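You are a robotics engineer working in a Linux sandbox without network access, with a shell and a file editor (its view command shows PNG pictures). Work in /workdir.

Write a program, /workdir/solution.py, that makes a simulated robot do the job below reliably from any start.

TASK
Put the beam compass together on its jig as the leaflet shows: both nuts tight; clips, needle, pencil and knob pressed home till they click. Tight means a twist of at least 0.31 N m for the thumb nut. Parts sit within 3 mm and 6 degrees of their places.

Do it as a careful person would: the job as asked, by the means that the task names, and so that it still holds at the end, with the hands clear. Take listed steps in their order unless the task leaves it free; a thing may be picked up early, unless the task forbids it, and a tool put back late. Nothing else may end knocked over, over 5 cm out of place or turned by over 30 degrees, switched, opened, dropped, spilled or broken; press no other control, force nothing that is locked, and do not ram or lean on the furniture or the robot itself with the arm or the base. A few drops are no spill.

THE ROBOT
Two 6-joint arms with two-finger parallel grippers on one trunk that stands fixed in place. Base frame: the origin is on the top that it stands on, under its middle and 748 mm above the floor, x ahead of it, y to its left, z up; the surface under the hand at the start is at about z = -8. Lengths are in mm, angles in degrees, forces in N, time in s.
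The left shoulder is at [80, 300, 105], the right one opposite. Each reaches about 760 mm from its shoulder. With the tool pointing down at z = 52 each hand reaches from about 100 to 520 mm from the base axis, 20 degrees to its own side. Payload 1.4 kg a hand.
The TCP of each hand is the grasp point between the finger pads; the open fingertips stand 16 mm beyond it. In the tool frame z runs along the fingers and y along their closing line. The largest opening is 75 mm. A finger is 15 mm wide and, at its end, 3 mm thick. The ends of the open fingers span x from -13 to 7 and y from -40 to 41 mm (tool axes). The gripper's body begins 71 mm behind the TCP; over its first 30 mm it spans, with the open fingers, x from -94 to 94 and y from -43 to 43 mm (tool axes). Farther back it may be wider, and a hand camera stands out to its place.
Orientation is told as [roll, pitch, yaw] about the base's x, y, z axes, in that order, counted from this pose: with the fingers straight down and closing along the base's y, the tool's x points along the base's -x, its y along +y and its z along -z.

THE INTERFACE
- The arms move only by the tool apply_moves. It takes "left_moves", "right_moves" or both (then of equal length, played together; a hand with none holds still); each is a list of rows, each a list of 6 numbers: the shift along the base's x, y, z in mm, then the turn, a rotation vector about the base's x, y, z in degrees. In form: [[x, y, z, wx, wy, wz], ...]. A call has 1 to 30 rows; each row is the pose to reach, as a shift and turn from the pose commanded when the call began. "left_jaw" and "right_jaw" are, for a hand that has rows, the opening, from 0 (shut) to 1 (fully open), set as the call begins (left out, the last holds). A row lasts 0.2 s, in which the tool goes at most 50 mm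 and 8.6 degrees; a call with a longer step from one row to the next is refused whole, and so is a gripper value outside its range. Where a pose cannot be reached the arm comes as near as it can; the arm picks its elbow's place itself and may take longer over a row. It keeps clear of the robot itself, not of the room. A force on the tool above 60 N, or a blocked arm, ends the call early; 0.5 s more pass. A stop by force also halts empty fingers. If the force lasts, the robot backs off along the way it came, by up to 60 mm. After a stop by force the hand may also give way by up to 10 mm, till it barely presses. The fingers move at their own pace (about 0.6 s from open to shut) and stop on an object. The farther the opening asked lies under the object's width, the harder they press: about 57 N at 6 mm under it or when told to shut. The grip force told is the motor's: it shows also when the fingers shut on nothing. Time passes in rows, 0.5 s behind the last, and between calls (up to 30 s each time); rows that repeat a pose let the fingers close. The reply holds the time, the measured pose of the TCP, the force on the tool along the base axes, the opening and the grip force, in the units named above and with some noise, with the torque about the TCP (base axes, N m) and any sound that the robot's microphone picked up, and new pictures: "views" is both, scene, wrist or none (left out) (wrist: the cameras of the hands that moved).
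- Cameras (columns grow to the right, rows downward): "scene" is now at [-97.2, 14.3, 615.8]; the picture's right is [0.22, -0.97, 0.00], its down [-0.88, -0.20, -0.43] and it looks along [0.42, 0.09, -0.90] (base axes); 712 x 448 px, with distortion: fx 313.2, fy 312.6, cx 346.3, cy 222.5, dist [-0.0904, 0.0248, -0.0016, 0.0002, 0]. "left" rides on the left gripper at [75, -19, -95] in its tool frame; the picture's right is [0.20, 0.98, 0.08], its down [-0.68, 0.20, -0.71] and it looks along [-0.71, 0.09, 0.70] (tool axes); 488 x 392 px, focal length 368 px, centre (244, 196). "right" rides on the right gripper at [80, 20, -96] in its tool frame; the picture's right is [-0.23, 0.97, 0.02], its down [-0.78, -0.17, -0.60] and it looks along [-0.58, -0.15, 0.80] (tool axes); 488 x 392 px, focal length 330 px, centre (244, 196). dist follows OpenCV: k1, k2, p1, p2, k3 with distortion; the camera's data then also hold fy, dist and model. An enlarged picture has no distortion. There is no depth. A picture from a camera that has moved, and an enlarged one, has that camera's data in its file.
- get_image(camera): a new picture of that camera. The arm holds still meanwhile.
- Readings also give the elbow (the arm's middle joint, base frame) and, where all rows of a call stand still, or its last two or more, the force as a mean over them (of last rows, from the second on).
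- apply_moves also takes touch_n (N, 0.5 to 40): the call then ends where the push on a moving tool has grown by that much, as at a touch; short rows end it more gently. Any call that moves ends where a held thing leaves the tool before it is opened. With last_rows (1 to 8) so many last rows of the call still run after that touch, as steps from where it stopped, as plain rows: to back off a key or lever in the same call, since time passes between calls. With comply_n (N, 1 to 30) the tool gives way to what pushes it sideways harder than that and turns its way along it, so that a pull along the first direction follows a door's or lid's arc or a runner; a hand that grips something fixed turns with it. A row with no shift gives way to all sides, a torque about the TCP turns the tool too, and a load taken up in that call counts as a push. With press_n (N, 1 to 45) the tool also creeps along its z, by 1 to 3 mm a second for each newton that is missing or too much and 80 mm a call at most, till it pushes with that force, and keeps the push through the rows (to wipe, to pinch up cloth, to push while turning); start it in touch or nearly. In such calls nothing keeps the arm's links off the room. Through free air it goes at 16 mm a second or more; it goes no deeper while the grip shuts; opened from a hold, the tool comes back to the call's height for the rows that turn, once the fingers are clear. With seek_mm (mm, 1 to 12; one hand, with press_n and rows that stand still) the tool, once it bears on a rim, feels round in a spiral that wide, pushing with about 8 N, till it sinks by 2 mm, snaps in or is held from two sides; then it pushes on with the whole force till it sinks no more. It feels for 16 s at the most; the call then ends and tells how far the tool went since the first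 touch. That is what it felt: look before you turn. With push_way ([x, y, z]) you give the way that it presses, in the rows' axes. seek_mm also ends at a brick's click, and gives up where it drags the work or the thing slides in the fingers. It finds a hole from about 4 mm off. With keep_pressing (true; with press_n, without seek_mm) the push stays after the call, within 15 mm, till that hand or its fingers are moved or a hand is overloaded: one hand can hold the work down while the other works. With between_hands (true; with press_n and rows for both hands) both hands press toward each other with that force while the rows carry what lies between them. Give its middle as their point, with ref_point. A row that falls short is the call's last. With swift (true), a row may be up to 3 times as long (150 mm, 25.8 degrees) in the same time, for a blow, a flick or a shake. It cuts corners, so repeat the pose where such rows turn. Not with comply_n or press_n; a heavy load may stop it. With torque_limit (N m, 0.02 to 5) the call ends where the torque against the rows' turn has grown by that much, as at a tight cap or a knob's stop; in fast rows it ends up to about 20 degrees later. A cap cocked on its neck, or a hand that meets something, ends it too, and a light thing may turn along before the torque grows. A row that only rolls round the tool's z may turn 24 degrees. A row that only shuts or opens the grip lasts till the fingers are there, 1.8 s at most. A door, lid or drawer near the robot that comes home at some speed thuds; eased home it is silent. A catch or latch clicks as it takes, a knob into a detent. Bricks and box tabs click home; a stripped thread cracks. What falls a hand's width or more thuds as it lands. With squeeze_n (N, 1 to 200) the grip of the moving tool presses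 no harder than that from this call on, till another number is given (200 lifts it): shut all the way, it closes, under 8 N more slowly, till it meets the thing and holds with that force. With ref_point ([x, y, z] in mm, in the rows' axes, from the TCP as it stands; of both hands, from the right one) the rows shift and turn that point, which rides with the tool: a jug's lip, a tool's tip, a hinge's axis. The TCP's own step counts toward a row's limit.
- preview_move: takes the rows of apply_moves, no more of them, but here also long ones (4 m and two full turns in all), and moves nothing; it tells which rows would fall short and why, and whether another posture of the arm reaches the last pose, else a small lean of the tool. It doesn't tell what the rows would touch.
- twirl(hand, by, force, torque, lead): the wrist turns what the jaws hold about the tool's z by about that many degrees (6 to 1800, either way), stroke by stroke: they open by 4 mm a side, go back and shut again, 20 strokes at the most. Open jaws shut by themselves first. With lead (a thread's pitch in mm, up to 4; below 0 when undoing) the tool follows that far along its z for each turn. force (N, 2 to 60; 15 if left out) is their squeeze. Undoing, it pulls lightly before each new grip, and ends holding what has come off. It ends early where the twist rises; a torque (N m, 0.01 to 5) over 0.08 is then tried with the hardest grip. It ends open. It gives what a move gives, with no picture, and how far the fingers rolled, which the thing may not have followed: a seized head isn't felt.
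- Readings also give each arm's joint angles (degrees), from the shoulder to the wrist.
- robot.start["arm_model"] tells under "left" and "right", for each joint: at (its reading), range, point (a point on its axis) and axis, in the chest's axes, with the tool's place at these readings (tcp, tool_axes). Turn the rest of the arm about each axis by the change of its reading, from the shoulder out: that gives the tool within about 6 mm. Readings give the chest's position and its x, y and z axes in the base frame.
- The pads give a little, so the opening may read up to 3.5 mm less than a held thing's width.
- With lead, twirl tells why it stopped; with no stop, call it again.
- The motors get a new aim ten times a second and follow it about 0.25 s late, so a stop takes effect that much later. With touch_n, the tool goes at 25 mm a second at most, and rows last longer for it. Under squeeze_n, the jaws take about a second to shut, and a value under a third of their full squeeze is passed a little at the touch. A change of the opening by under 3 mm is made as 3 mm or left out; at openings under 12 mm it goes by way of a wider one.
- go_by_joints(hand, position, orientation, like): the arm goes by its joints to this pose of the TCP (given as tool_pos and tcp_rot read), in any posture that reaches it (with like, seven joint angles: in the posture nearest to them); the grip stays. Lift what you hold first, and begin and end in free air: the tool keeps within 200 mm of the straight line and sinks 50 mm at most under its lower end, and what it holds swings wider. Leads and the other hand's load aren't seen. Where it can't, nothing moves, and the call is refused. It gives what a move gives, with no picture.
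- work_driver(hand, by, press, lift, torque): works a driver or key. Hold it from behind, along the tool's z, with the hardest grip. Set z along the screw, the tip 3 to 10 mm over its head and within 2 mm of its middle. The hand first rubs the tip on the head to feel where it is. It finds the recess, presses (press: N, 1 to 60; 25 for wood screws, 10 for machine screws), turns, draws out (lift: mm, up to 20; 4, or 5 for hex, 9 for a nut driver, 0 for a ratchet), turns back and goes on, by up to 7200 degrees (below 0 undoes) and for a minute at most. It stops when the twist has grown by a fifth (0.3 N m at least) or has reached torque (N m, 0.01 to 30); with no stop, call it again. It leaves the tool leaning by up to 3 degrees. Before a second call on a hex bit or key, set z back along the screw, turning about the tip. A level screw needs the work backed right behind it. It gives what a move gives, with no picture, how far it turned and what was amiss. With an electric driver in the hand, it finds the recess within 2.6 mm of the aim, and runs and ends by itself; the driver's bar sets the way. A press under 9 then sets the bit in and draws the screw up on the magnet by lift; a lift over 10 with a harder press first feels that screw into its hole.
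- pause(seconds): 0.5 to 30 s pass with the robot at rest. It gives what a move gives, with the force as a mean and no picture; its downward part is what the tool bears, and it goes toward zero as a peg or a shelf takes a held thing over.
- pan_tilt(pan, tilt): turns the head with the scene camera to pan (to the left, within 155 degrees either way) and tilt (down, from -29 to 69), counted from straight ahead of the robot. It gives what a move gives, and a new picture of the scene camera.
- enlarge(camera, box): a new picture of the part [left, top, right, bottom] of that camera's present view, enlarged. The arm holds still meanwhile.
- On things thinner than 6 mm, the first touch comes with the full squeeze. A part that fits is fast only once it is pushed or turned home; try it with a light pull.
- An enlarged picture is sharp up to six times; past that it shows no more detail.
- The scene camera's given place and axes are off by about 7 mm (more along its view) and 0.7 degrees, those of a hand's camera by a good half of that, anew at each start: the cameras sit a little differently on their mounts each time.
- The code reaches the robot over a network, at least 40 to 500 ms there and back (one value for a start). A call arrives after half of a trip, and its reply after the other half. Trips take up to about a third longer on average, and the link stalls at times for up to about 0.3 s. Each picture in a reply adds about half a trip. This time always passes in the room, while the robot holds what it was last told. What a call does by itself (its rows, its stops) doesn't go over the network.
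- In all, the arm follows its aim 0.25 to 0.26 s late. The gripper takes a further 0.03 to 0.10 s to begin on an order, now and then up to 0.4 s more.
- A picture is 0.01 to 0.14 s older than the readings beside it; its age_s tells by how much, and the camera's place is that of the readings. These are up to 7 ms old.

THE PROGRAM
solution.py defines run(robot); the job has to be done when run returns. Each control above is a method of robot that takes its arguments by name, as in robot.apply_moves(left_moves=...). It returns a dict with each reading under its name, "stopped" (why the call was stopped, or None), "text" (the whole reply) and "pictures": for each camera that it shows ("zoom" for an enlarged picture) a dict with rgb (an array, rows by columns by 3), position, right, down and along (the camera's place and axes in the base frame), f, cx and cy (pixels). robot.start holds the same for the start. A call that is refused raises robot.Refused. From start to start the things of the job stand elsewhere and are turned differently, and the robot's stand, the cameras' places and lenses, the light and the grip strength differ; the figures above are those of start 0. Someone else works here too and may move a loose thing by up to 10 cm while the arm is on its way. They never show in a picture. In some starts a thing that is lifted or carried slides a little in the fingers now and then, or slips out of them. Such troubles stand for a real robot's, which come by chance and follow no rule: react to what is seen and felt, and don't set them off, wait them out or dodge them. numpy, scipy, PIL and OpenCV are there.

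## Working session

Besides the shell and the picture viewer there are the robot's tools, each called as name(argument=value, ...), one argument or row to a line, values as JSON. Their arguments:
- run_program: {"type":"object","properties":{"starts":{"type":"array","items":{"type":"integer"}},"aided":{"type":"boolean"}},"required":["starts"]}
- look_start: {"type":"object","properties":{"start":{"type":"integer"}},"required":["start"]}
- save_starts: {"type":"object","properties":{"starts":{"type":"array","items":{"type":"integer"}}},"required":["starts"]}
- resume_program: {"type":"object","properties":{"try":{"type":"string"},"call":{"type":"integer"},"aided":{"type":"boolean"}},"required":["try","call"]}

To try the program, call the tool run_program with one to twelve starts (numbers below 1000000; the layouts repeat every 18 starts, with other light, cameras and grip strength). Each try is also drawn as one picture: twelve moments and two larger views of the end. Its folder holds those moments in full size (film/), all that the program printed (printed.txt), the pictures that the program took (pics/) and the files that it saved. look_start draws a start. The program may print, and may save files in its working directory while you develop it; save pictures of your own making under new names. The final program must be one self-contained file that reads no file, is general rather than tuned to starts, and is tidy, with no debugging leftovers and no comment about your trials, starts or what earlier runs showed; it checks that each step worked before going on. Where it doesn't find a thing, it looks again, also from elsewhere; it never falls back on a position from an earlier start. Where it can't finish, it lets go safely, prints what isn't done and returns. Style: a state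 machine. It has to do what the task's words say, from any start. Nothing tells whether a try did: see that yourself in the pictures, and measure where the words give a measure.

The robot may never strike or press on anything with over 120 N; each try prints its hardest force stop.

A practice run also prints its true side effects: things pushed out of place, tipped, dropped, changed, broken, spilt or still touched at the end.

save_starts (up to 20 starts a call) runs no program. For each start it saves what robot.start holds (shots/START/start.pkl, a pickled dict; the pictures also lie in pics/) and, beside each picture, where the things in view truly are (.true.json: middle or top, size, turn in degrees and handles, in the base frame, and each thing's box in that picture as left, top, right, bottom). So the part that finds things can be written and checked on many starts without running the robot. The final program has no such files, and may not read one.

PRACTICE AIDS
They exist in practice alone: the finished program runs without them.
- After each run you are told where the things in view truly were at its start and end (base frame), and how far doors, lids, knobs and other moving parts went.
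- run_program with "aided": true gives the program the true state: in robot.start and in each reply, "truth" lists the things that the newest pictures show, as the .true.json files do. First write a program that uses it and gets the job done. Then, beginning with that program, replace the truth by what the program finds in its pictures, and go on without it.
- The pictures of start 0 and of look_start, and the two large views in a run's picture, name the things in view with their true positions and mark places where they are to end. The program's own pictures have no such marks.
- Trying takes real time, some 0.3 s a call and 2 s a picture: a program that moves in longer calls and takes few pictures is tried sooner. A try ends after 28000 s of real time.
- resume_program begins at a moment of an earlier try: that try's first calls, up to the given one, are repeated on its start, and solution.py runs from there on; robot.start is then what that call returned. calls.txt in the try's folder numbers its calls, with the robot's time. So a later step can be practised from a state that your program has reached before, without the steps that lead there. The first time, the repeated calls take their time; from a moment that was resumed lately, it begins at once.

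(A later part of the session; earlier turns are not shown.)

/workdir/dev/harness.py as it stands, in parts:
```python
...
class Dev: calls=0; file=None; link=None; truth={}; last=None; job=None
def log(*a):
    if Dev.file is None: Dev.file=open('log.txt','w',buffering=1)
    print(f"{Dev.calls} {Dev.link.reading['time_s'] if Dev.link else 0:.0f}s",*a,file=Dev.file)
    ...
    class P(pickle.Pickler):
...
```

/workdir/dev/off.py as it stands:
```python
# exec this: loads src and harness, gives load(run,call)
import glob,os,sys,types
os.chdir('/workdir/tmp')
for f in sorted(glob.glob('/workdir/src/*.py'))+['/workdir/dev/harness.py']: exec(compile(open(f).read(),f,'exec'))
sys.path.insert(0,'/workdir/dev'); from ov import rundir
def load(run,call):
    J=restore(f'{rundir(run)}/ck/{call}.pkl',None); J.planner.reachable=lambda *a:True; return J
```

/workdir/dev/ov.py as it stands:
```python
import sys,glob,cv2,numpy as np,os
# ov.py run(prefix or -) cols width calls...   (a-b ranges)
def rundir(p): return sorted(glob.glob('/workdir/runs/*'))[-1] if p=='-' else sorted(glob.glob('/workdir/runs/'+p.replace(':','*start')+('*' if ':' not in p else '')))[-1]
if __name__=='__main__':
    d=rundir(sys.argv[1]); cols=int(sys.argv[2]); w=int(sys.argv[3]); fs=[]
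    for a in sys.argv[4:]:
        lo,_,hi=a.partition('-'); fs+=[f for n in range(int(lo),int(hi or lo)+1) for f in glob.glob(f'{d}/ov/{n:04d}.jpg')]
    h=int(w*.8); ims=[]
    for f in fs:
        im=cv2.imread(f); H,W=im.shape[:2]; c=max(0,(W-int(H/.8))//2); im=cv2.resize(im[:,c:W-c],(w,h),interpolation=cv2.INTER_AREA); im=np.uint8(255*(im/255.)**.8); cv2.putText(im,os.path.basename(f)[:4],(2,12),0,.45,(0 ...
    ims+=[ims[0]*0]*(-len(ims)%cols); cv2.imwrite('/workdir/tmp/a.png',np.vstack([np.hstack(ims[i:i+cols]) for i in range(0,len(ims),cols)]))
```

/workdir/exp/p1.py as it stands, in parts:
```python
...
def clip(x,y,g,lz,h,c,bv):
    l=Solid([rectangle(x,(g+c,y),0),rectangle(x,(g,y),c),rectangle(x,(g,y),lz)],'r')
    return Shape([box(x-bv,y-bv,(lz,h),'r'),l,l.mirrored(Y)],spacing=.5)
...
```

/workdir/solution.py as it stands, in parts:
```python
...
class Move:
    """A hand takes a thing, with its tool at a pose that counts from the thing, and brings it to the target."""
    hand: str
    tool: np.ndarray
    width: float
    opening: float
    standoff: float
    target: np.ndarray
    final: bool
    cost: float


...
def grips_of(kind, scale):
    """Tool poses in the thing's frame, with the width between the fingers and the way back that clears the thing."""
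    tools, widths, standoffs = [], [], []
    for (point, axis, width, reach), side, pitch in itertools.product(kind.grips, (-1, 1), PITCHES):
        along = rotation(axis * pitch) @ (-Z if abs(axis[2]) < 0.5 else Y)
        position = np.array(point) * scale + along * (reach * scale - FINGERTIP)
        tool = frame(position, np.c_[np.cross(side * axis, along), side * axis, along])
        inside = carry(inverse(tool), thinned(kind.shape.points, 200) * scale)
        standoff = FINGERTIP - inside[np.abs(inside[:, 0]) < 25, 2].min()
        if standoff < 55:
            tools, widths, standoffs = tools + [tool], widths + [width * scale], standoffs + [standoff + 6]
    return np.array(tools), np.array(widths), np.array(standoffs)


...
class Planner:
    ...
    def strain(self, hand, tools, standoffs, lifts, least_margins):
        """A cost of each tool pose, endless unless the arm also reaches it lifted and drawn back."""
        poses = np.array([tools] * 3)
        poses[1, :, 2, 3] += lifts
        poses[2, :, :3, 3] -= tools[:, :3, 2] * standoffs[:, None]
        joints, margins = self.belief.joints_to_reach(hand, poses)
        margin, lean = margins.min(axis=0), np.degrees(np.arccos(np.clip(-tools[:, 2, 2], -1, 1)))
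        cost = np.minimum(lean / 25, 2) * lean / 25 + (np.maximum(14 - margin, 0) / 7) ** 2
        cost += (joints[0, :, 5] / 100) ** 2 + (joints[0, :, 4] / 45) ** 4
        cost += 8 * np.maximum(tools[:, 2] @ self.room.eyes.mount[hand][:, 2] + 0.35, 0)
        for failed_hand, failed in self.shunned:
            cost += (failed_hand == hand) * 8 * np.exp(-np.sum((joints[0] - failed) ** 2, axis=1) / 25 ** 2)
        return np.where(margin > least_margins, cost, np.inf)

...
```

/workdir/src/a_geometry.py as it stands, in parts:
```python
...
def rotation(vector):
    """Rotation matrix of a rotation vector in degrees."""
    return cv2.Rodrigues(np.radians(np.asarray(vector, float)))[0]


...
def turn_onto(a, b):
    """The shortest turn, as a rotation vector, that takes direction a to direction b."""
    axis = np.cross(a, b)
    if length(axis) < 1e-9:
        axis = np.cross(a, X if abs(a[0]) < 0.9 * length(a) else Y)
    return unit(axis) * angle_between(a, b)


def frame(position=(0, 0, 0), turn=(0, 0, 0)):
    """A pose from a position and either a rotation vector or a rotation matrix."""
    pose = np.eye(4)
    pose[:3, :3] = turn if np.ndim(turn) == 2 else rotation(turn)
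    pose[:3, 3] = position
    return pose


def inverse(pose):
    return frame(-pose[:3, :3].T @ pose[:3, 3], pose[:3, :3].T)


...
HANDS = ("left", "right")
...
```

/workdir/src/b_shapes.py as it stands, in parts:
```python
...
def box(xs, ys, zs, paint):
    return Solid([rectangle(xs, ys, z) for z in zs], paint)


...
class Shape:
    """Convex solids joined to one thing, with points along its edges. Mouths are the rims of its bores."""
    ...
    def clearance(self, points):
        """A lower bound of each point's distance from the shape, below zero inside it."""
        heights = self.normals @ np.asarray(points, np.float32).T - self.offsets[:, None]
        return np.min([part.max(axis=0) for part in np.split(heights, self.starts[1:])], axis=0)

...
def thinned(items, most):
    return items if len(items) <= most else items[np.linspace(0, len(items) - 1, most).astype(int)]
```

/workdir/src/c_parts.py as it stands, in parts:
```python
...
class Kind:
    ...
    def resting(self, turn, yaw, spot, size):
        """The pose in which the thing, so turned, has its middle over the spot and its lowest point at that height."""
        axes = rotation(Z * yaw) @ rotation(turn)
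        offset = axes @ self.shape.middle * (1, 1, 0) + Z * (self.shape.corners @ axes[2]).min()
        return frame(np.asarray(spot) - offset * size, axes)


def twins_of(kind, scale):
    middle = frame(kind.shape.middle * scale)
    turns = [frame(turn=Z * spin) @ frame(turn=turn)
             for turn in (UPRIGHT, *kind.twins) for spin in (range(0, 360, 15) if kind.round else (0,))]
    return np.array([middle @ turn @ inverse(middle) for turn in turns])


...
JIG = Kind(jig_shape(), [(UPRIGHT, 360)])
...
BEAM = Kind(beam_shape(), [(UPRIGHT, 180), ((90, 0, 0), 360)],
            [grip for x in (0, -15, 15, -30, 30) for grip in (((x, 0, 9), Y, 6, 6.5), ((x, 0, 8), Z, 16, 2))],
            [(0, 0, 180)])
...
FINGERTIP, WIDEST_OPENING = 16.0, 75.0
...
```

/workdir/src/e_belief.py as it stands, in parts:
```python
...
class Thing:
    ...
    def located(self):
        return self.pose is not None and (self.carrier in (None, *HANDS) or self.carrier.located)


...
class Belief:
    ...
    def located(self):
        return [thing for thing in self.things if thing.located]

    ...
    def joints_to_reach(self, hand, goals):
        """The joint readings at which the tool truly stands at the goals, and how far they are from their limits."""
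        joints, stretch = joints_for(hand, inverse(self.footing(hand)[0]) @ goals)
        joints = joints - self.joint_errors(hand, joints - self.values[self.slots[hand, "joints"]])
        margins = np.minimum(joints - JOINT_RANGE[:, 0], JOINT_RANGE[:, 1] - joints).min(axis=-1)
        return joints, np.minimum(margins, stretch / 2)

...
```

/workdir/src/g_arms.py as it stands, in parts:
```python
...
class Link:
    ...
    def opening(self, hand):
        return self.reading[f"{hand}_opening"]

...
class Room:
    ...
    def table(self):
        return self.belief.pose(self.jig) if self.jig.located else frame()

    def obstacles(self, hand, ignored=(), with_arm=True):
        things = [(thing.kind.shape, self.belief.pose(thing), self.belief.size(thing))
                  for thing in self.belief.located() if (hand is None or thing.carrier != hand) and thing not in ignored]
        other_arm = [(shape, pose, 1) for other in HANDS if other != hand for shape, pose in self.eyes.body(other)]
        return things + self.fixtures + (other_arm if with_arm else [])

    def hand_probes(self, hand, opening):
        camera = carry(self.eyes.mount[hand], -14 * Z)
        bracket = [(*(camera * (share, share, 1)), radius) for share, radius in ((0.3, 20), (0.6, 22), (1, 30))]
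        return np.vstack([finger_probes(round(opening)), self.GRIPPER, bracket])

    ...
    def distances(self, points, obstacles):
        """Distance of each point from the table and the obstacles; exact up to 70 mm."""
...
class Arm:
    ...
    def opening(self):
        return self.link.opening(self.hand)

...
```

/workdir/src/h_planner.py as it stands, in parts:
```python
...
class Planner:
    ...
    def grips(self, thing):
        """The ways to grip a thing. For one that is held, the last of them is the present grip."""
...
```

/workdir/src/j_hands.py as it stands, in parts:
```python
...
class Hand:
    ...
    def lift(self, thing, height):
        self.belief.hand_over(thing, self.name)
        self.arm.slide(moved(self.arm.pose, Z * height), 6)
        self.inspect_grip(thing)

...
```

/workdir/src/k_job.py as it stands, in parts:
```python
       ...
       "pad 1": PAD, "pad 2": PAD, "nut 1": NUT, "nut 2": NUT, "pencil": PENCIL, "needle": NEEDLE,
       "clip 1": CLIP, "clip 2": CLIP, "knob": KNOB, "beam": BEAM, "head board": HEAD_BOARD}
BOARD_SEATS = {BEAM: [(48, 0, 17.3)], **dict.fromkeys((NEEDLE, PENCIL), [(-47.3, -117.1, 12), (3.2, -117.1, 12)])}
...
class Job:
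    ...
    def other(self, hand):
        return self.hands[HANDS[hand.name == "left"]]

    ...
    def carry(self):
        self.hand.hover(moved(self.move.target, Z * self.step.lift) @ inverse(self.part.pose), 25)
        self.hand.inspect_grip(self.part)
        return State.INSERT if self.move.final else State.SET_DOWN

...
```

View /workdir/tmp/a.png

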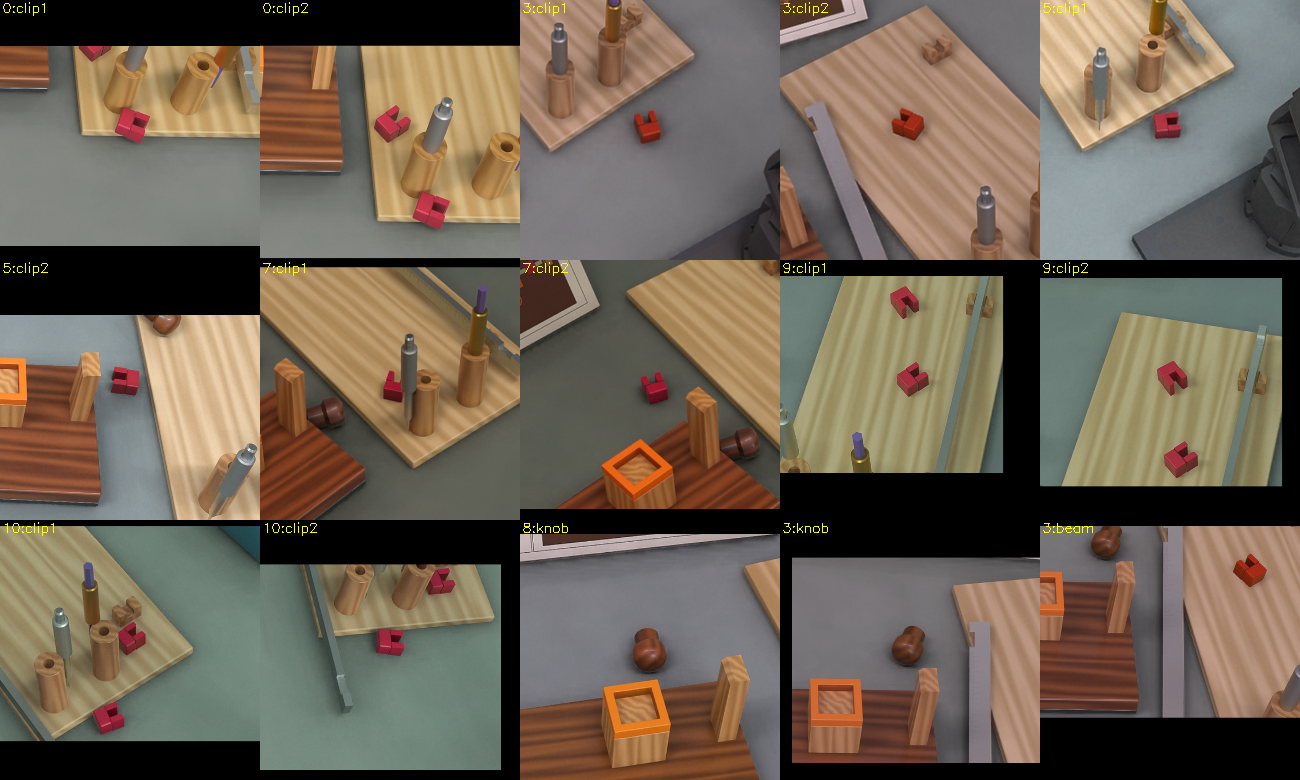

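```bash
cd /workdir && cat > exp/al.py <<'E'
exec(open('/workdir/dev/off.py').read())
for r in ['029:0','029:9','029:12']:
    for l in open(rundir(r)+'/log.txt'):
        m=re.match(r'(\d+) \S+ CHECKPOINT (insert|set_down) (.*) cpu',l)
        if m and not m[3].startswith('nut'):
            J=load(r,int(m[1])); t=J.things[m[3]]; P=t.pose; k=np.abs(P[1,:3]).argmax(); a=P[:3,k]*np.sign(P[1,k])
            print(r,m[1],m[3],'axis',k,'off',turn_onto(a,Y).round(1)[[0,2]],'y',carry(P,np.array(t.kind.grips[0][0])*J.belief.scale)[1].round(2),'open',J.link.opening(t.carrier),round(J.belief.scale,3))
E
python3 exp/al.py | grep -v head; python3 - <<'E'
import json,glob,os
o=[]
for d in sorted(glob.glob('/workdir/shots/*'),key=lambda s:int(os.path.basename(s))):
    T={}
    for f in glob.glob(d+'/pics/*.true.json')+glob.glob(d+'/*.true.json'):
        j=json.load(open(f)); 
        for t in (j if isinstance(j,list) else j.get('things',[])): T[t['name']]=t
    if d.endswith('/0'): print(T.get('compass beam'))
    b,bb=T.get('compass beam'),T.get('beam board')
    if b and bb: o.append(f"{os.path.basename(d)}:{b['size'][2]:.0f}/{b['centre'][2]-bb['centre'][2]:.0f}")
print(*o)
E
```

```text
029:0 206 beam axis 1 off [-0.4  0.3] y -0.07 open 5.7 1.047
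029:0 250 beam axis 1 off [2.  0.1] y 0.12 open 5.7 1.048
029:0 289 pad 1 axis 0 off [-0.4 -0.1] y 0.36 open 32.6 1.048
029:0 332 pad 2 axis 0 off [-0.8 -0.1] y 0.31 open 32.6 1.049
029:9 372 beam axis 1 off [1.3 0.1] y 0.08 open 5.0 0.94
029:9 428 pad 1 axis 0 off [-0.9 -0.1] y 0.31 open 29.3 0.941
029:9 467 pad 2 axis 0 off [-0.3 -0.3] y 0.26 open 29.3 0.941
029:12 195 beam axis 1 off [ 0.6 -0.2] y 0.08 open 5.1 0.936
029:12 238 pad 1 axis 0 off [-0.1 -0.1] y 0.33 open 28.9 0.936
029:12 279 pad 2 axis 0 off [ 0.2 -0.1] y 0.42 open 28.9 0.936
029:12 613 clip 1 axis 1 off [-0.1 -0. ] y 0.25 open 14.0 0.936
029:12 662 clip 1 axis 1 off [-0.2 -0.1] y 0.23 open 14.0 0.936
029:12 751 clip 2 axis 1 off [-0.1 -0.6] y -0.27 open 14.3 0.936
029:12 787 clip 2 axis 1 off [-0.2  0.1] y -0.2 open 14.0 0.935
029:12 836 clip 2 axis 1 off [-0.4 -0.1] y -0.21 open 14.3 0.935
029:12 873 clip 2 axis 1 off [0.6 0.3] y -0.12 open 14.0 0.935
029:12 908 clip 2 axis 1 off [-0.3 -0.3] y -0.14 open 14.0 0.935
029:12 943 clip 2 axis 1 off [-0.4  0. ] y -0.23 open 14.0 0.935
029:12 976 clip 2 axis 1 off [-0.2  0. ] y -0.2 open 14.0 0.935
029:12 1011 clip 2 axis 1 off [0.3 0.1] y -0.16 open 14.0 0.935
029:12 1081 clip 2 axis 1 off [-0.   0.1] y -0.17 open 14.0 0.935
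029:12 1114 clip 2 axis 1 off [-0.4  0. ] y -0.21 open 14.0 0.935
029:12 1147 clip 2 axis 1 off [-0.6  0.4] y -0.21 open 14.3 0.935
029:12 1182 clip 2 axis 1 off [0.4 0.2] y -0.16 open 14.0 0.935
029:12 1225 clip 2 axis 1 off [-0.  -0.1] y -0.23 open 14.0 0.935
029:12 1260 clip 2 axis 1 off [-0.3  0.2] y -0.18 open 14.0 0.935
029:12 1297 clip 2 axis 1 off [-0.3 -0.1] y -0.27 open 14.0 0.935
029:12 1330 clip 2 axis 1 off [-0.1  0. ] y -0.18 open 14.0 0.935
029:12 1367 clip 2 axis 1 off [0.1 0.3] y -0.15 open 14.0 0.935
029:12 1406 clip 2 axis 1 off [ 0.6 -0.1] y -0.13 open 14.0 0.935
029:12 1445 clip 2 axis 1 off [-0.5  0.2] y -0.16 open 14.3 0.935
029:12 1486 clip 2 axis 1 off [0.  0.1] y -0.2 open 14.0 0.936
029:12 1519 clip 2 axis 1 off [0.5 0. ] y -0.13 open 14.0 0.936
029:12 1593 clip 2 axis 1 off [0.9 0.1] y -0.17 open 14.0 0.936
029:12 1630 clip 2 axis 1 off [0.1 0.2] y -0.19 open 14.0 0.936
029:12 1663 clip 2 axis 1 off [-0.1 -0.2] y -0.17 open 14.0 0.936
029:12 1696 clip 2 axis 1 off [-0.2  0. ] y -0.16 open 14.0 0.936
029:12 1729 clip 2 axis 1 off [0.4 0.1] y -0.16 open 14.0 0.936
029:12 1762 clip 2 axis 1 off [-0.2  0.3] y -0.19 open 14.0 0.936
029:12 1795 clip 2 axis 1 off [ 0.2 -0.3] y -0.21 open 14.0 0.936
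029:12 1861 clip 2 axis 1 off [ 0.  -0.1] y -0.2 open 14.0 0.936
029:12 1894 clip 2 axis 1 off [-0.2  0.1] y -0.19 open 14.0 0.936
029:12 1929 clip 2 axis 1 off [-0.2 -0.3] y -0.2 open 14.0 0.936
029:12 1972 clip 2 axis 1 off [0.3 0.5] y -0.14 open 14.0 0.936
029:12 2011 clip 2 axis 1 off [-0.2 -0. ] y -0.15 open 14.0 0.936
029:12 2044 clip 2 axis 1 off [ 0.1 -0.1] y -0.16 open 14.0 0.936
029:12 2077 clip 2 axis 1 off [-0.1 -0. ] y -0.17 open 14.0 0.936
029:12 2112 clip 2 axis 1 off [0.3 0. ] y -0.12 open 14.0 0.936
029:12 2147 clip 2 axis 1 off [ 0.  -0.1] y -0.13 open 14.0 0.936
029:12 2184 clip 2 axis 1 off [0.3 0.6] y -0.13 open 14.0 0.936
029:12 2217 clip 2 axis 1 off [0.3 0.3] y -0.09 open 14.0 0.936
029:12 2256 clip 2 axis 1 off [0.4 0. ] y -0.01 open 14.0 0.936
029:12 2352 clip 2 axis 1 off [-4.1 -3.8] y -0.52 open 14.0 0.936
029:12 2426 clip 2 axis 1 off [-4.5 -3.7] y -0.51 open 14.0 0.936
029:12 2498 clip 2 axis 1 off [ 0.2 -0. ] y -0.2 open 14.0 0.936
029:12 2580 clip 2 axis 1 off [0.5 0.3] y -0.08 open 14.0 0.936
029:12 2652 clip 2 axis 1 off [0.8 0.5] y -0.02 open 14.0 0.936
029:12 2687 clip 2 axis 1 off [0.3 0.3] y -0.06 open 14.0 0.936
{'name': 'compass beam', 'centre': [354.0, -254.0, 19.0], 'size': [273.0, 6.0, 17.0], 'yaw': 179.0, 'tilt': 0, 'foot_top_z': [10.0, 27.0]}
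0:17/-8 1:16/-8 2:16/-7 3:15/-23 4:15/-8 5:15/-7 6:17/-8 7:15/-7 8:17/-8 10:15/-14 11:17/-8 12:15/-23 13:16/-7 14:15/-7 15:17/-8 16:15/-8 17:16/-15 18:17/-8 19:16/-8 20:16/-7 21:15/-23 22:15/-8 23:15/-7 24:17/-8 25:15/-7 26:17/-8 28:15/-14 29:17/-8 30:15/-23 31:16/-7 32:15/-7 33:17/-8 34:15/-8 35:16/-15 36:17/-8 39:15/-22
```

```bash
cd /workdir && python3 - <<'E'
import json,glob,os
def load(s):
    d=f'/workdir/shots/{s}'; T={}
    for f in glob.glob(d+'/pics/*.true.json')+glob.glob(d+'/*.true.json'):
        j=json.load(open(f)); 
        for t in (j if isinstance(j,list) else j.get('things',[])): T[t['name'],tuple(t.get('centre',()))]=t
    return list(T.values())
for s in (3,21,39,12,30,10,28,17,35):
    print(s,*[f"{t['name'][-4:]}{[round(v) for v in t['centre']]}y{t.get('yaw',0):.0f}t{t.get('tilt')}" for t in load(s) if t['name'] in('compass beam','end clip','wooden knob')])
job=('compass','clip','knob','pad','nut','head','board','pencil','jig','leaflet')
for s in range(18):
    print(s,*[f"{t['name']}{[round(v) for v in t['centre'][:2]]}{[round(v) for v in t['size']]}".replace(', ',',') for t in load(s) if 'centre' in t and not any(k in t['name'] for k in job)], '| boards',*[[round(v) for v in t['centre'][:2]] for t in load(s) if 'board' in t['name']])
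E
```

```text
3 beam[322, -164, 1]y-7t99 clip[393, -231, 8]y-156t90 clip[198, -269, -1]y166t90 knob[426, -120, 4]y-23t79
21 beam[322, -162, 1]y-7t99 clip[393, -231, 8]y-156t90 clip[198, -269, -1]y166t90 knob[426, -120, 4]y-23t79
39 beam[322, -164, 2]y-8t98 clip[393, -231, 8]y-157t90 clip[198, -269, -1]y166t90 knob[424, -119, 4]y-23t79
12 beam[162, -87, 4]y-84t0 clip[359, -37, 3]y-108t90 clip[391, -153, 12]y-167t90 knob[377, -107, 16]y170t90
30 beam[162, -87, 4]y-84t0 clip[359, -37, 3]y-108t90 clip[391, -153, 12]y-167t90 knob[378, -107, 16]y170t90
10 beam[293, -145, 6]y6t0 clip[277, -245, 5]y104t90 clip[230, -199, -3]y84t90 knob[395, -37, 1]y36t79
28 beam[293, -145, 6]y6t0 clip[277, -245, 5]y104t90 clip[230, -199, -3]y84t90 knob[393, -35, 1]y82t80
17 beam[409, -285, 8]y-95t0 clip[300, -327, 7]y154t90 clip[302, -277, 7]y107t90 knob[197, -296, 3]y-157t90
35 beam[409, -285, 8]y-95t0 clip[300, -327, 7]y154t90 clip[290, -281, 7]y-177t90 knob[197, -296, 3]y-157t90Traceback (most recent call last):
  File "<stdin>", line 12, in <module>
KeyError: 'size'
```

```bash
cd /workdir && python3 - <<'E'
import json,glob,os
def load(s):
    d=f'/workdir/shots/{s}'; T={}
    for f in glob.glob(d+'/pics/*.true.json')+glob.glob(d+'/*.true.json'):
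        j=json.load(open(f)); 
        for t in (j if isinstance(j,list) else j.get('things',[])): T[t['name'],tuple(t.get('centre',()))]=t
    return list(T.values())
job=('compass','clip','knob','pad','nut','head','board','pencil','jig','leaflet')
for s in range(18):
    print(s,*[f"{t['name'][-8:]}{[round(v) for v in t['centre'][:2]]}{[round(v) for v in t.get('size',[])]}".replace(', ',',') for t in load(s) if 'centre' in t and not any(k in t['name'] for k in job)][:4], '|',*[[round(v) for v in t['centre'][:2]] for t in load(s) if 'board' in t['name']])
E
```

```text
0  t-shirt[359,-505][] dry tray[353,-504][234,292,59] | [378, 305] [355, -204]
1  t-shirt[276,-335][] dry tray[271,-332][224,261,52] | [325, -54] [443, 487]
2  t-shirt[356,-543][] flag[342,549][] | [320, -242] [249, 280]
3 flag[479,524][]  t-shirt[321,-557][] | [369, 264] [364, -250]
4  t-shirt[433,-517][] dry tray[427,-517][235,285,54] | [327, 276] [394, -227]
5 flag[382,530][]  t-shirt[302,-560][] | [310, 249] [317, -262]
6  t-shirt[255,-507][] | [370, 316] [294, -219]
7 flag[298,414][] | [442, -366] [292, 147]
8  t-shirt[461,-513][] dry tray[455,-513][208,260,52] | [386, -265] [278, 292]
9  t-shirt[294,-238][] dry tray[289,-236][220,294,58] | [407, 592]
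10  t-shirt[437,-474][] dry tray[431,-474][229,293,59] | [375, -203] [265, 330]
11 flag[441,538][]  t-shirt[261,-539][] | [331, 300] [300, -238]
12  t-shirt[342,-483][] dry tray[336,-482][216,286,52] | [330, -170] [228, 355]
13  t-shirt[257,-486][] | [411, 322] [309, -215]
14  t-shirt[294,-536][] dry tray[288,-535][211,268,53] | [273, 282] [263, -219]
15 flag[402,539][]  t-shirt[341,-552][] | [314, 278] [327, -264]
16 flag[328,406][] | [393, -386] [268, 119]
17 flag[446,467][] | [369, -317] [365, 207]
```

```bash
cd /workdir && awk '$1>=2325 && $1<=2362' runs/029_start12/log.txt | grep -v nudge | sed 's/  */ /g' | cut -c1-150; ls runs/029_start12/ov | awk -F. '$1>=2335 && $1<=2356' | tr '\n' ' '
```

```text
2325 3243s see right jig True [0.82 e0.83 c1.00 sh0.32 su2] d 1.0mm 0.2deg
2325 3243s see right beam True [0.85 e0.90 c0.86 sh0.35 su0] d 0.1mm 0.0deg
2325 3243s see right clip 2 True [0.80 e0.81 c0.98 sh0.79 su1] d 0.0mm 0.2deg
2325 3243s miss [ 0.43 -0.61 0.31 0.53 1.24 -0.73] F [0.6 0.2 0.9]
2327 3245s see right jig True [0.82 e0.82 c1.00 sh0.31 su0] d 0.1mm 0.0deg
2327 3245s see right beam True [0.84 e0.89 c0.84 sh0.35 su0] d 0.0mm 0.0deg
2327 3245s see right clip 2 True [0.78 e0.79 c0.98 sh0.79 su0] d 0.0mm 0.1deg
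2327 3245s miss [ 0.44 -0.64 0.31 0.55 1.24 -0.65] F [1.8 0. 1.6]
2329 3246s see right jig True [0.82 e0.82 c1.00 sh0.31 su0] d 0.0mm 0.0deg
2329 3246s see right beam True [0.83 e0.89 c0.83 sh0.35 su0] d 0.0mm 0.0deg
2329 3246s see right clip 2 True [0.80 e0.80 c0.99 sh0.79 su0] d 0.0mm 0.0deg
2329 3246s miss [ 0.44 -0.65 0.33 0.56 1.24 -0.61] F [1.2 0.4 0.8]
2331 3248s see right jig True [0.82 e0.83 c0.98 sh0.32 su1] d 0.4mm 0.0deg
2331 3248s see right beam True [0.82 e0.88 c0.82 sh0.35 su0] d 0.0mm 0.0deg
2331 3248s see right clip 2 True [0.79 e0.80 c0.98 sh0.80 su0] d 0.0mm 0.1deg
2331 3248s miss [ 0.33 -0.4 0.12 0.61 1.28 -0.58] F [-1.2 0.1 -1. ]
2331 3248s aim 5 0.9
2332 3251s dip 10.3 4.9 [-4. -1.5 2.3]
2333 3251s see right jig True [0.80 e0.81 c1.00 sh0.32 su2] d 0.7mm 0.1deg
2333 3251s see right beam True [0.61 e0.68 c0.76 sh0.28 su1] [0.64 e0.70 c0.79 sh0.35 su0] d 0.2mm 0.1deg
2333 3251s see right clip 2 True [0.79 e0.80 c0.97 sh0.73 su0] d 0.0mm 0.2deg
2334 3254s dip 5.7 0.0 [-2.8 -1.1 4.6]
2335 3254s see right jig True [0.81 e0.81 c1.00 sh0.32 su0] d 0.1mm 0.0deg
2335 3254s see right beam True [0.64 e0.71 c0.76 sh0.28 su0] [0.69 e0.71 c0.94 sh0.32 su0] d 0.1mm 0.1deg
2335 3254s see right clip 2 True [0.80 e0.81 c0.98 sh0.73 su0] d 0.0mm 0.0deg
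2336 3256s dip -4.5 -2.9 [ 2.1 -0.1 -0.5]
2337 3256s see scene jig True [0.80 e0.87 c0.81 sh0.21 su1] d 0.1mm 0.0deg
2337 3256s see scene beam True [0.80 e0.89 c0.74 sh0.26 su1] d 0.2mm 0.3deg
2337 3256s see scene clip 2 True [0.54 e0.59 c0.84 sh0.27 su3] [0.66 e0.68 c0.94 sh0.28 su0] d 0.9mm 3.6deg
2338 3256s see right jig True [0.78 e0.79 c0.97 sh0.33 su1] d 0.3mm 0.0deg
2338 3256s see right beam True [0.76 e0.82 c0.81 sh0.28 su1] d 0.1mm 0.1deg
2338 3256s see right clip 2 True [0.63 e0.74 c0.98 sh0.78 su35] [0.81 e0.82 c0.99 sh0.77 su0] d 0.9mm 3.7deg
2338 3256s miss [-0.53 -0.94 -1.82 0.54 1.45 -0.57] F [ 2.1 -0.1 -0.5]
2340 3259s see right jig True [0.80 e0.81 c0.98 sh0.33 su0] d 0.1mm 0.1deg
2340 3259s see right beam True [0.78 e0.85 c0.80 sh0.35 su0] d 0.1mm 0.1deg
2340 3259s see right clip 2 True [0.80 e0.80 c0.99 sh0.80 su0] d 0.1mm 0.1deg
2340 3259s miss [-0.33 -0.17 -0.46 0.85 1.29 -0.06] F [ 1.1 0.6 -0.5]
2340 3259s aim 2 0.9
2341 3262s dip 9.8 4.5 [-1.6 -1.1 3.3]
2342 3262s see right jig True [0.79 e0.79 c1.00 sh0.31 su1] d 0.5mm 0.1deg
2342 3262s see right beam True [0.58 e0.64 c0.78 sh0.35 su0] [0.60 e0.66 c0.78 sh0.35 su0] d 0.2mm 0.1deg
2342 3262s see right clip 2 True [0.82 e0.82 c0.99 sh0.71 su0] d 0.2mm 0.2deg
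2343 3265s dip 5.5 0.0 [-2.5 -3. 3.4]
2344 3265s see right jig True [0.80 e0.80 c1.00 sh0.31 su0] d 0.1mm 0.0deg
2344 3265s see right beam True [0.62 e0.68 c0.77 sh0.35 su0] [0.64 e0.70 c0.78 sh0.35 su0] d 0.2mm 0.1deg
2344 3265s see right clip 2 True [0.80 e0.80 c0.99 sh0.70 su0] d 0.1mm 0.2deg
2345 3267s dip -4.5 -3.6 [ 0.2 0.1 -0.8]
2345 3267s TROUBLE insert the clip 2 does not enter
2345 3267s CHECKPOINT recover clip 2 cpu 301
2350 3272s PLAN clip 2 right final cost 14.8 open 0 lean 47/48 cpu 0.4
2350 3272s CHECKPOINT carry clip 2 cpu 301
2352 3275s see right clip 2 True [0.75 e0.76 c0.96 sh0.80 su0] d 0.5mm 0.5deg
2352 3275s CHECKPOINT insert clip 2 cpu 302
2353 3275s see right jig True [0.84 e0.86 c0.99 sh0.33 su8] d 1.7mm 0.1deg
2353 3275s see right beam True [0.70 e0.77 c0.80 sh0.39 su3] d 0.5mm 0.2deg
2353 3275s see right clip 2 True [0.82 e0.82 c0.99 sh0.80 su0] d 0.2mm 0.1deg
2354 3275s see scene jig True [0.80 e0.86 c0.83 sh0.22 su1] d 0.1mm 0.0deg
2354 3275s see scene beam True [0.81 e0.88 c0.81 sh0.38 su1] d 0.2mm 0.3deg
2354 3275s see scene clip 2 True [0.52 e0.57 c0.78 sh0.36 su1] [0.73 e0.81 c0.77 sh0.40 su1] d 1.0mm 6.3deg
2356 3280s see scene jig True [0.82 e0.88 c0.82 sh0.21 su1] d 0.0mm 0.0deg
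2356 3280s see scene beam True [0.80 e0.89 c0.75 sh0.27 su0] d 0.0mm 0.1deg
2356 3280s see scene clip 2 True [0.65 e0.70 c0.88 sh0.21 su5] [0.90 e0.90 c1.00 sh0.19 su1] d 0.9mm 4.6deg
2357 3280s see right jig True [0.80 e0.82 c0.98 sh0.31 su3] d 0.6mm 0.3deg
2357 3280s see right beam True [0.71 e0.79 c0.77 sh0.29 su2] d 0.2mm 0.1deg
2357 3280s see right clip 2 True [0.76 e0.78 c0.99 sh0.80 su7] d 0.3mm 1.6deg
2357 3280s miss [-1.03 2.82 1.64 1.19 3.2 4.91] F [ 1.8 -0.4 0. ]
2359 3284s see right jig True [0.79 e0.81 c0.96 sh0.32 su2] d 0.6mm 0.1deg
2359 3284s see right beam True [0.82 e0.87 c0.87 sh0.36 su0] d 0.1mm 0.0deg
2359 3284s see right clip 2 True [0.80 e0.81 c0.98 sh0.80 su1] d 0.0mm 0.2deg
2359 3284s miss [ 0.55 -0.17 -0.18 0.61 0.78 0.85] F [1.3 0. 0.1]
2361 3286s see right jig True [0.78 e0.79 c0.98 sh0.32 su1] d 0.1mm 0.1deg
2361 3286s see right beam True [0.79 e0.86 c0.80 sh0.35 su0] d 0.1mm 0.0deg
2361 3286s see right clip 2 True [0.79 e0.79 c0.99 sh0.79 su1] d 0.0mm 0.1deg
2361 3286s miss [-0.06 0.09 -0.65 0.25 0.9 0.46] F [-0.4 -0.2 -0.3]
2361 3286s aim 3 0.4
2362 3289s dip 9.5 4.4 [-2.7 -1.9 1.8]
2335.jpg 2337.jpg 2338.jpg 2340.jpg 2342.jpg 2344.jpg 2352.jpg 2353.jpg 2354.jpg 2356.jpg 
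```

```bash
cd /workdir && python3 dev/ov.py 029:12 2 620 2340 2342 2354 2356
```

```text
(no output)
```

View /workdir/tmp/a.png

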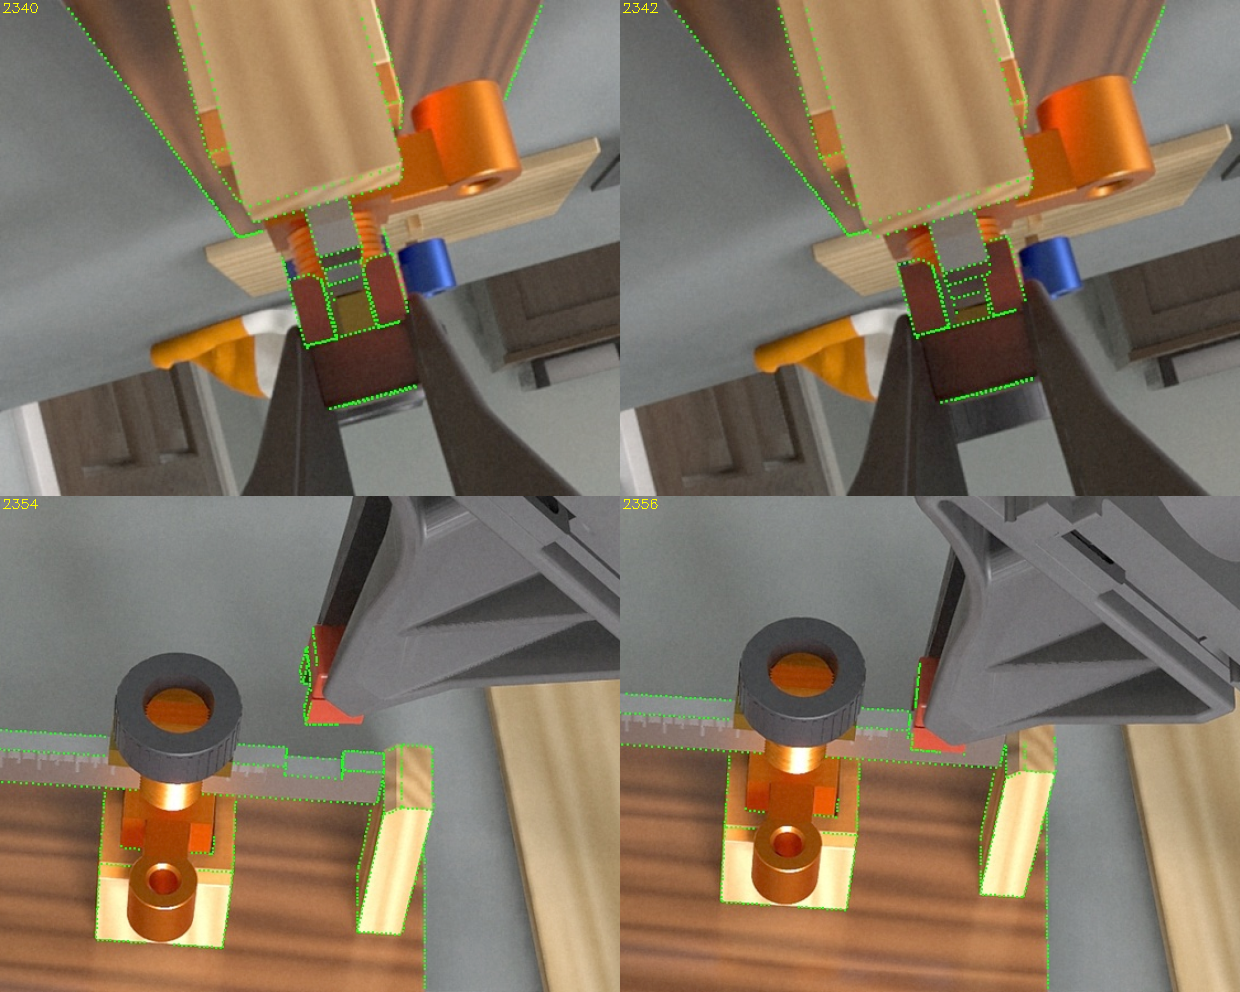

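```bash
cd /workdir && cp -r src tmp/src_029b && cat > src/h_planner.py <<'E'


# --------------------------------------------------------------------------- choosing a grasp

PITCHES = np.arange(-180, 180, 7.5)
SKEWS = list(itertools.product((0, -18, 18), (0, -17, 17, -33, 33), (0, 3.5)))
RELEASE_TILTS = (0, -8, 8, -15, 15)
STOPOVER_SPOTS = {"jig": [(0, -44), (-120, -44), (120, -44)], "beam board": [(-15, -40), (-15, 30), (-15, 100)],
                  "head board": [(0, -45), (0, 45)]}
STOPOVER_COST = 6
UNSURVEYED = Shape([box((150, 400), 300, (0, 60), "paper")], spacing=100)


@dataclass
class Move:
    """A hand takes a thing, with its tool at a pose that counts from the thing, and brings it to the target.

    There it does what the ending names, after which the thing has the pose of the place."""
    hand: str
    tool: np.ndarray
    width: float
    opening: float
    standoff: float
    cost: float
    target: np.ndarray = None
    place: np.ndarray = None
    ending: str = "insert"


@dataclass
class Options:
    """Tool poses, by variant and grip, for taking or giving a thing at one place, with the costs for each hand."""
    tools: np.ndarray
    costs: np.ndarray
    spares: tuple = (20, 13, 8)
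    leeway: object = 0.1
    openings: dict = field(default_factory=dict)


@lru_cache
def grips_of(kind, scale):
    """Tool poses in the thing's frame, with the width between the fingers and the way back that clears the thing."""
    tools, widths, standoffs = [], [], []
    for (point, axis, width, reach), side, pitch in itertools.product(kind.grips, (-1, 1), PITCHES):
        along = rotation(axis * pitch) @ (-Z if abs(axis[2]) < 0.5 else Y)
        position = np.array(point) * scale + along * (reach * scale - FINGERTIP)
        tool = frame(position, np.c_[np.cross(side * axis, along), side * axis, along])
        inside = carry(inverse(tool), thinned(kind.shape.points, 200) * scale)
        standoff = FINGERTIP - inside[np.abs(inside[:, 0]) < 25, 2].min()
        if standoff < 55:
            tools, widths, standoffs = tools + [tool], widths + [width * scale], standoffs + [standoff + 6]
    return np.array(tools), np.array(widths), np.array(standoffs)


def cheapest_route(taking, giving, toll):
    """The cost of up to three moves, and the hand, grip and place of the first.

    Costs go by hand, place and grip. Place 0 is the start for taking and the goal for giving."""
    onward = np.r_[0, np.full(giving.shape[1] - 1, np.inf)]
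    for _ in range(3):
        holding = giving + onward[:, None]
        lying = taking + holding.min(axis=1, keepdims=True)
        onward = np.r_[0, lying.min(axis=(0, 2))[1:] + toll]
    side, grip = np.unravel_index(lying[:, 0].argmin(), lying[:, 0].shape)
    return lying[side, 0, grip], side, grip, holding[side, :, grip].argmin()


class Planner:
    """Finds grasps on one thing that bring it to a goal, if need be by way of stopovers or of the other hand."""

    def __init__(self, room, thing, lift=0, shunned=()):
        self.room, self.belief, self.thing, self.lift, self.shunned = room, room.belief, thing, lift, shunned
        self.pose, self.twins = self.belief.pose(thing), twins_of(thing.kind, self.belief.scale)
        self.grips, self.widths, self.standoffs = grips_of(thing.kind, round(self.belief.scale, 2))
        self.present = np.zeros(len(self.grips), bool)
        self.obstacles = room.obstacles(None, [thing], with_arm=False)
        self.supports = [each for each in self.belief.located() if each.name in STOPOVER_SPOTS]
        for board in self.supports[1:]:
            middle = self.belief.pose(board)[:3, 3]
            beyond = frame(middle, Z * math.copysign(90, middle[1] - room.table()[1, 3]))
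            if UNSURVEYED.clearance(carry(inverse(beyond), room.eyes.corners(thing))).min() > 35:
                self.obstacles.append((UNSURVEYED, beyond, 1))

    def add_present_grip(self):
        grip = inverse(self.thing.pose)
        like = np.abs(self.twins[:, None] @ self.grips - grip)[..., :3].sum(axis=(2, 3)).min(axis=0).argmin()
        self.grips, self.present = np.vstack([self.grips, [grip]]), np.r_[self.present, True]
        self.widths, self.standoffs = (np.r_[each, each[like]] for each in (self.widths, self.standoffs))

    def strain(self, hand, tools, grips):
        """A cost of each tool pose, endless unless the arm also reaches it lifted and drawn back."""
        poses = np.array([tools] * 3)
        poses[1, :, 2, 3] += self.lift
        poses[2, :, :3, 3] -= tools[:, :3, 2] * self.standoffs[grips, None]
        joints, margins = self.belief.joints_to_reach(hand, poses)
        margin, lean = margins.min(axis=0), np.degrees(np.arccos(np.clip(-tools[:, 2, 2], -1, 1)))
        cost = np.minimum(lean / 25, 2) * lean / 25 + (np.maximum(14 - margin, 0) / 7) ** 2
        cost += (joints[0, :, 5] / 100) ** 2 + (joints[0, :, 4] / 45) ** 4
        cost += 12 * np.maximum(tools[:, 2] @ self.room.eyes.mount[hand][:, 2] + 0.35, 0)
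        for failed_hand, failed in self.shunned:
            cost += (failed_hand == hand) * 8 * np.exp(-np.sum((joints[0] - failed) ** 2, axis=1) / 25 ** 2)
        return np.where(margin > 3 * ~self.present[grips], cost, np.inf)

    def options(self, poses, extras=0, skews=SKEWS[:1], **limits):
        """The options where the thing has one of these poses. A skewed grip is turned and drawn back at the tips."""
        skewed = np.array([frame(Z * (13 - back), (lean, 0, roll)) @ frame(-Z * 13) for lean, roll, back in skews])
        tools = (poses[:, None] @ self.grips @ skewed[:, None, None]).reshape(-1, len(self.grips), 4, 4)
        extras = (np.abs(skews) @ (0.15, 0.1, 0.5))[:, None] + extras + np.zeros(len(poses))
        upright = -tools[..., 2, 2] > np.where(tools[..., 2, 3] < 50, 0.55, -0.15)
        costs, (variants, grips) = np.full((2, *upright.shape), np.inf), np.nonzero(upright)
        for cost, hand in zip(costs, HANDS):
            cost[upright] = self.strain(hand, tools[upright], grips) + extras.flat[variants]
        return Options(tools, costs, **limits)

    def weigh_crowding(self, options, side):
        """Adds the nearness of other things to one hand's costs, with the best opening for each option."""
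        hand, costs = HANDS[side], options.costs[side]
        index = np.nonzero(costs < 25)
        joints, widths = self.belief.joints_to_reach(hand, options.tools[index])[0], self.widths[index[1]]
        leeway = np.broadcast_to(options.leeway, len(self.grips))[index[1]]
        best, openings, hopeful = np.full(len(joints), np.inf), np.zeros(len(joints)), np.arange(len(joints))
        for spare in options.spares[::-1]:
            gaps = np.full(len(joints), -100.0)
            for some in (hopeful[k:k + 200] for k in range(0, len(hopeful), 200)):
                probes = self.room.hand_probes(hand, widths[some] + spare)
                gaps[some] = self.room.gaps(hand, joints[some], probes, self.obstacles)
            cost = np.minimum((np.maximum(5 - gaps, 0) / 2.5) ** 2, 4) + (options.spares[0] - spare) / 10
            cost += np.where(0.5 - gaps < leeway, 8 * np.maximum(0.5 - gaps, 0) / leeway, np.inf)
            best, openings = np.minimum(cost, best), np.where(cost < best, widths + spare, openings)
            hopeful = np.flatnonzero(cost < np.inf)
        best += costs[index]
        costs[:], options.openings[side] = np.inf, np.zeros(costs.shape)
        costs[index], options.openings[side][index] = best, openings

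    def move(self, options, side, grip, *rest):
        variant = options.costs[side, :, grip].argmin()
        return Move(HANDS[side], inverse(self.pose) @ options.tools[variant, grip], self.widths[grip],
                    options.openings[side][variant, grip], self.standoffs[grip], *rest)

    def free_spots(self):
        """Poses in which the thing can stand on the jig's base or on a board, and whether that is the dark base."""
        kind, scale = self.thing.kind, self.belief.scale
        for support, turn in itertools.product(self.supports, kind.stands):
            top, place = support.kind.shape.solids[0].corners[:, 2].max(), self.belief.pose(support)
            for spot, yaw in itertools.product(STOPOVER_SPOTS[support.name], range(0, dict(kind.rests)[turn], 30)):
                pose = kind.resting(turn, yaw, np.r_[spot, top] * scale, scale)
                points = carry(pose, thinned(kind.shape.points, 100) * scale)
                underside = points[points[:, 2] < points[:, 2].min() + 1] / scale - 3 * Z
                if (support.kind.shape.clearance(underside).max() < 0
                        and self.room.distances(carry(place, points + 9 * Z), self.obstacles).min() > 8):
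                    yield place @ pose, support.kind is JIG

    def stopovers(self):
        """(pose, ending, options to give, options to take). A stubby thing rights itself when let go at a tilt."""
        kind, corners = self.thing.kind, self.thing.kind.shape.corners * self.belief.scale
        for pose, dark in self.free_spots():
            giving = taking = self.options(pose @ self.twins, dark * kind.stubby)
            if kind.stubby and pose[2, 2] > 0.9:
                poses = np.vstack([pose @ self.twins @ frame(turn=Y * tilt) for tilt in RELEASE_TILTS])
                poses[:, 2, 3] -= (corners @ poses[:, 2, :3].T).min(axis=0)
                giving = self.options(poses, np.repeat(np.abs(RELEASE_TILTS) / 8, len(self.twins)), spares=(11,))
            yield pose, "set_down", giving, taking

    def handovers(self):
        """Stopovers in the air, where the hands lean away from each other. Only the beam has room for both."""
        for ahead, yaw, roll in itertools.product((300, 360) * (self.thing.kind is BEAM), (-20, 0, 20), (-45, 45)):
            pose = frame((ahead, 0, 190), Z * yaw) @ frame(turn=X * roll)
            giving, taking = self.options(pose @ self.twins), self.options(pose @ self.twins)
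            for options, side in ((giving, int(roll < 0)), (taking, int(roll > 0))):
                options.costs[1 - side] = options.costs[side, options.tools[..., 1, 2] * (2 * side - 1) < 0.5] = np.inf
            yield pose, "hand_over", giving, taking

    def search(self, places, toll, reachable):
        """The first move of the cheapest route, or None. Crowding is weighed only where a route leads."""
        poses, endings, giving, taking = zip(*places)
        least = [np.stack([each.costs.min(axis=1) for each in role], axis=1) for role in (taking, giving)]
        while True:
            total, side, grip, place = cheapest_route(*least, toll)
            if total == np.inf:
                return None
            onward = np.unravel_index((least[0] + least[1][:, :1]).argmin(), least[0].shape)
            raise NotImplementedError
E
echo
```

```text
(no output)
```

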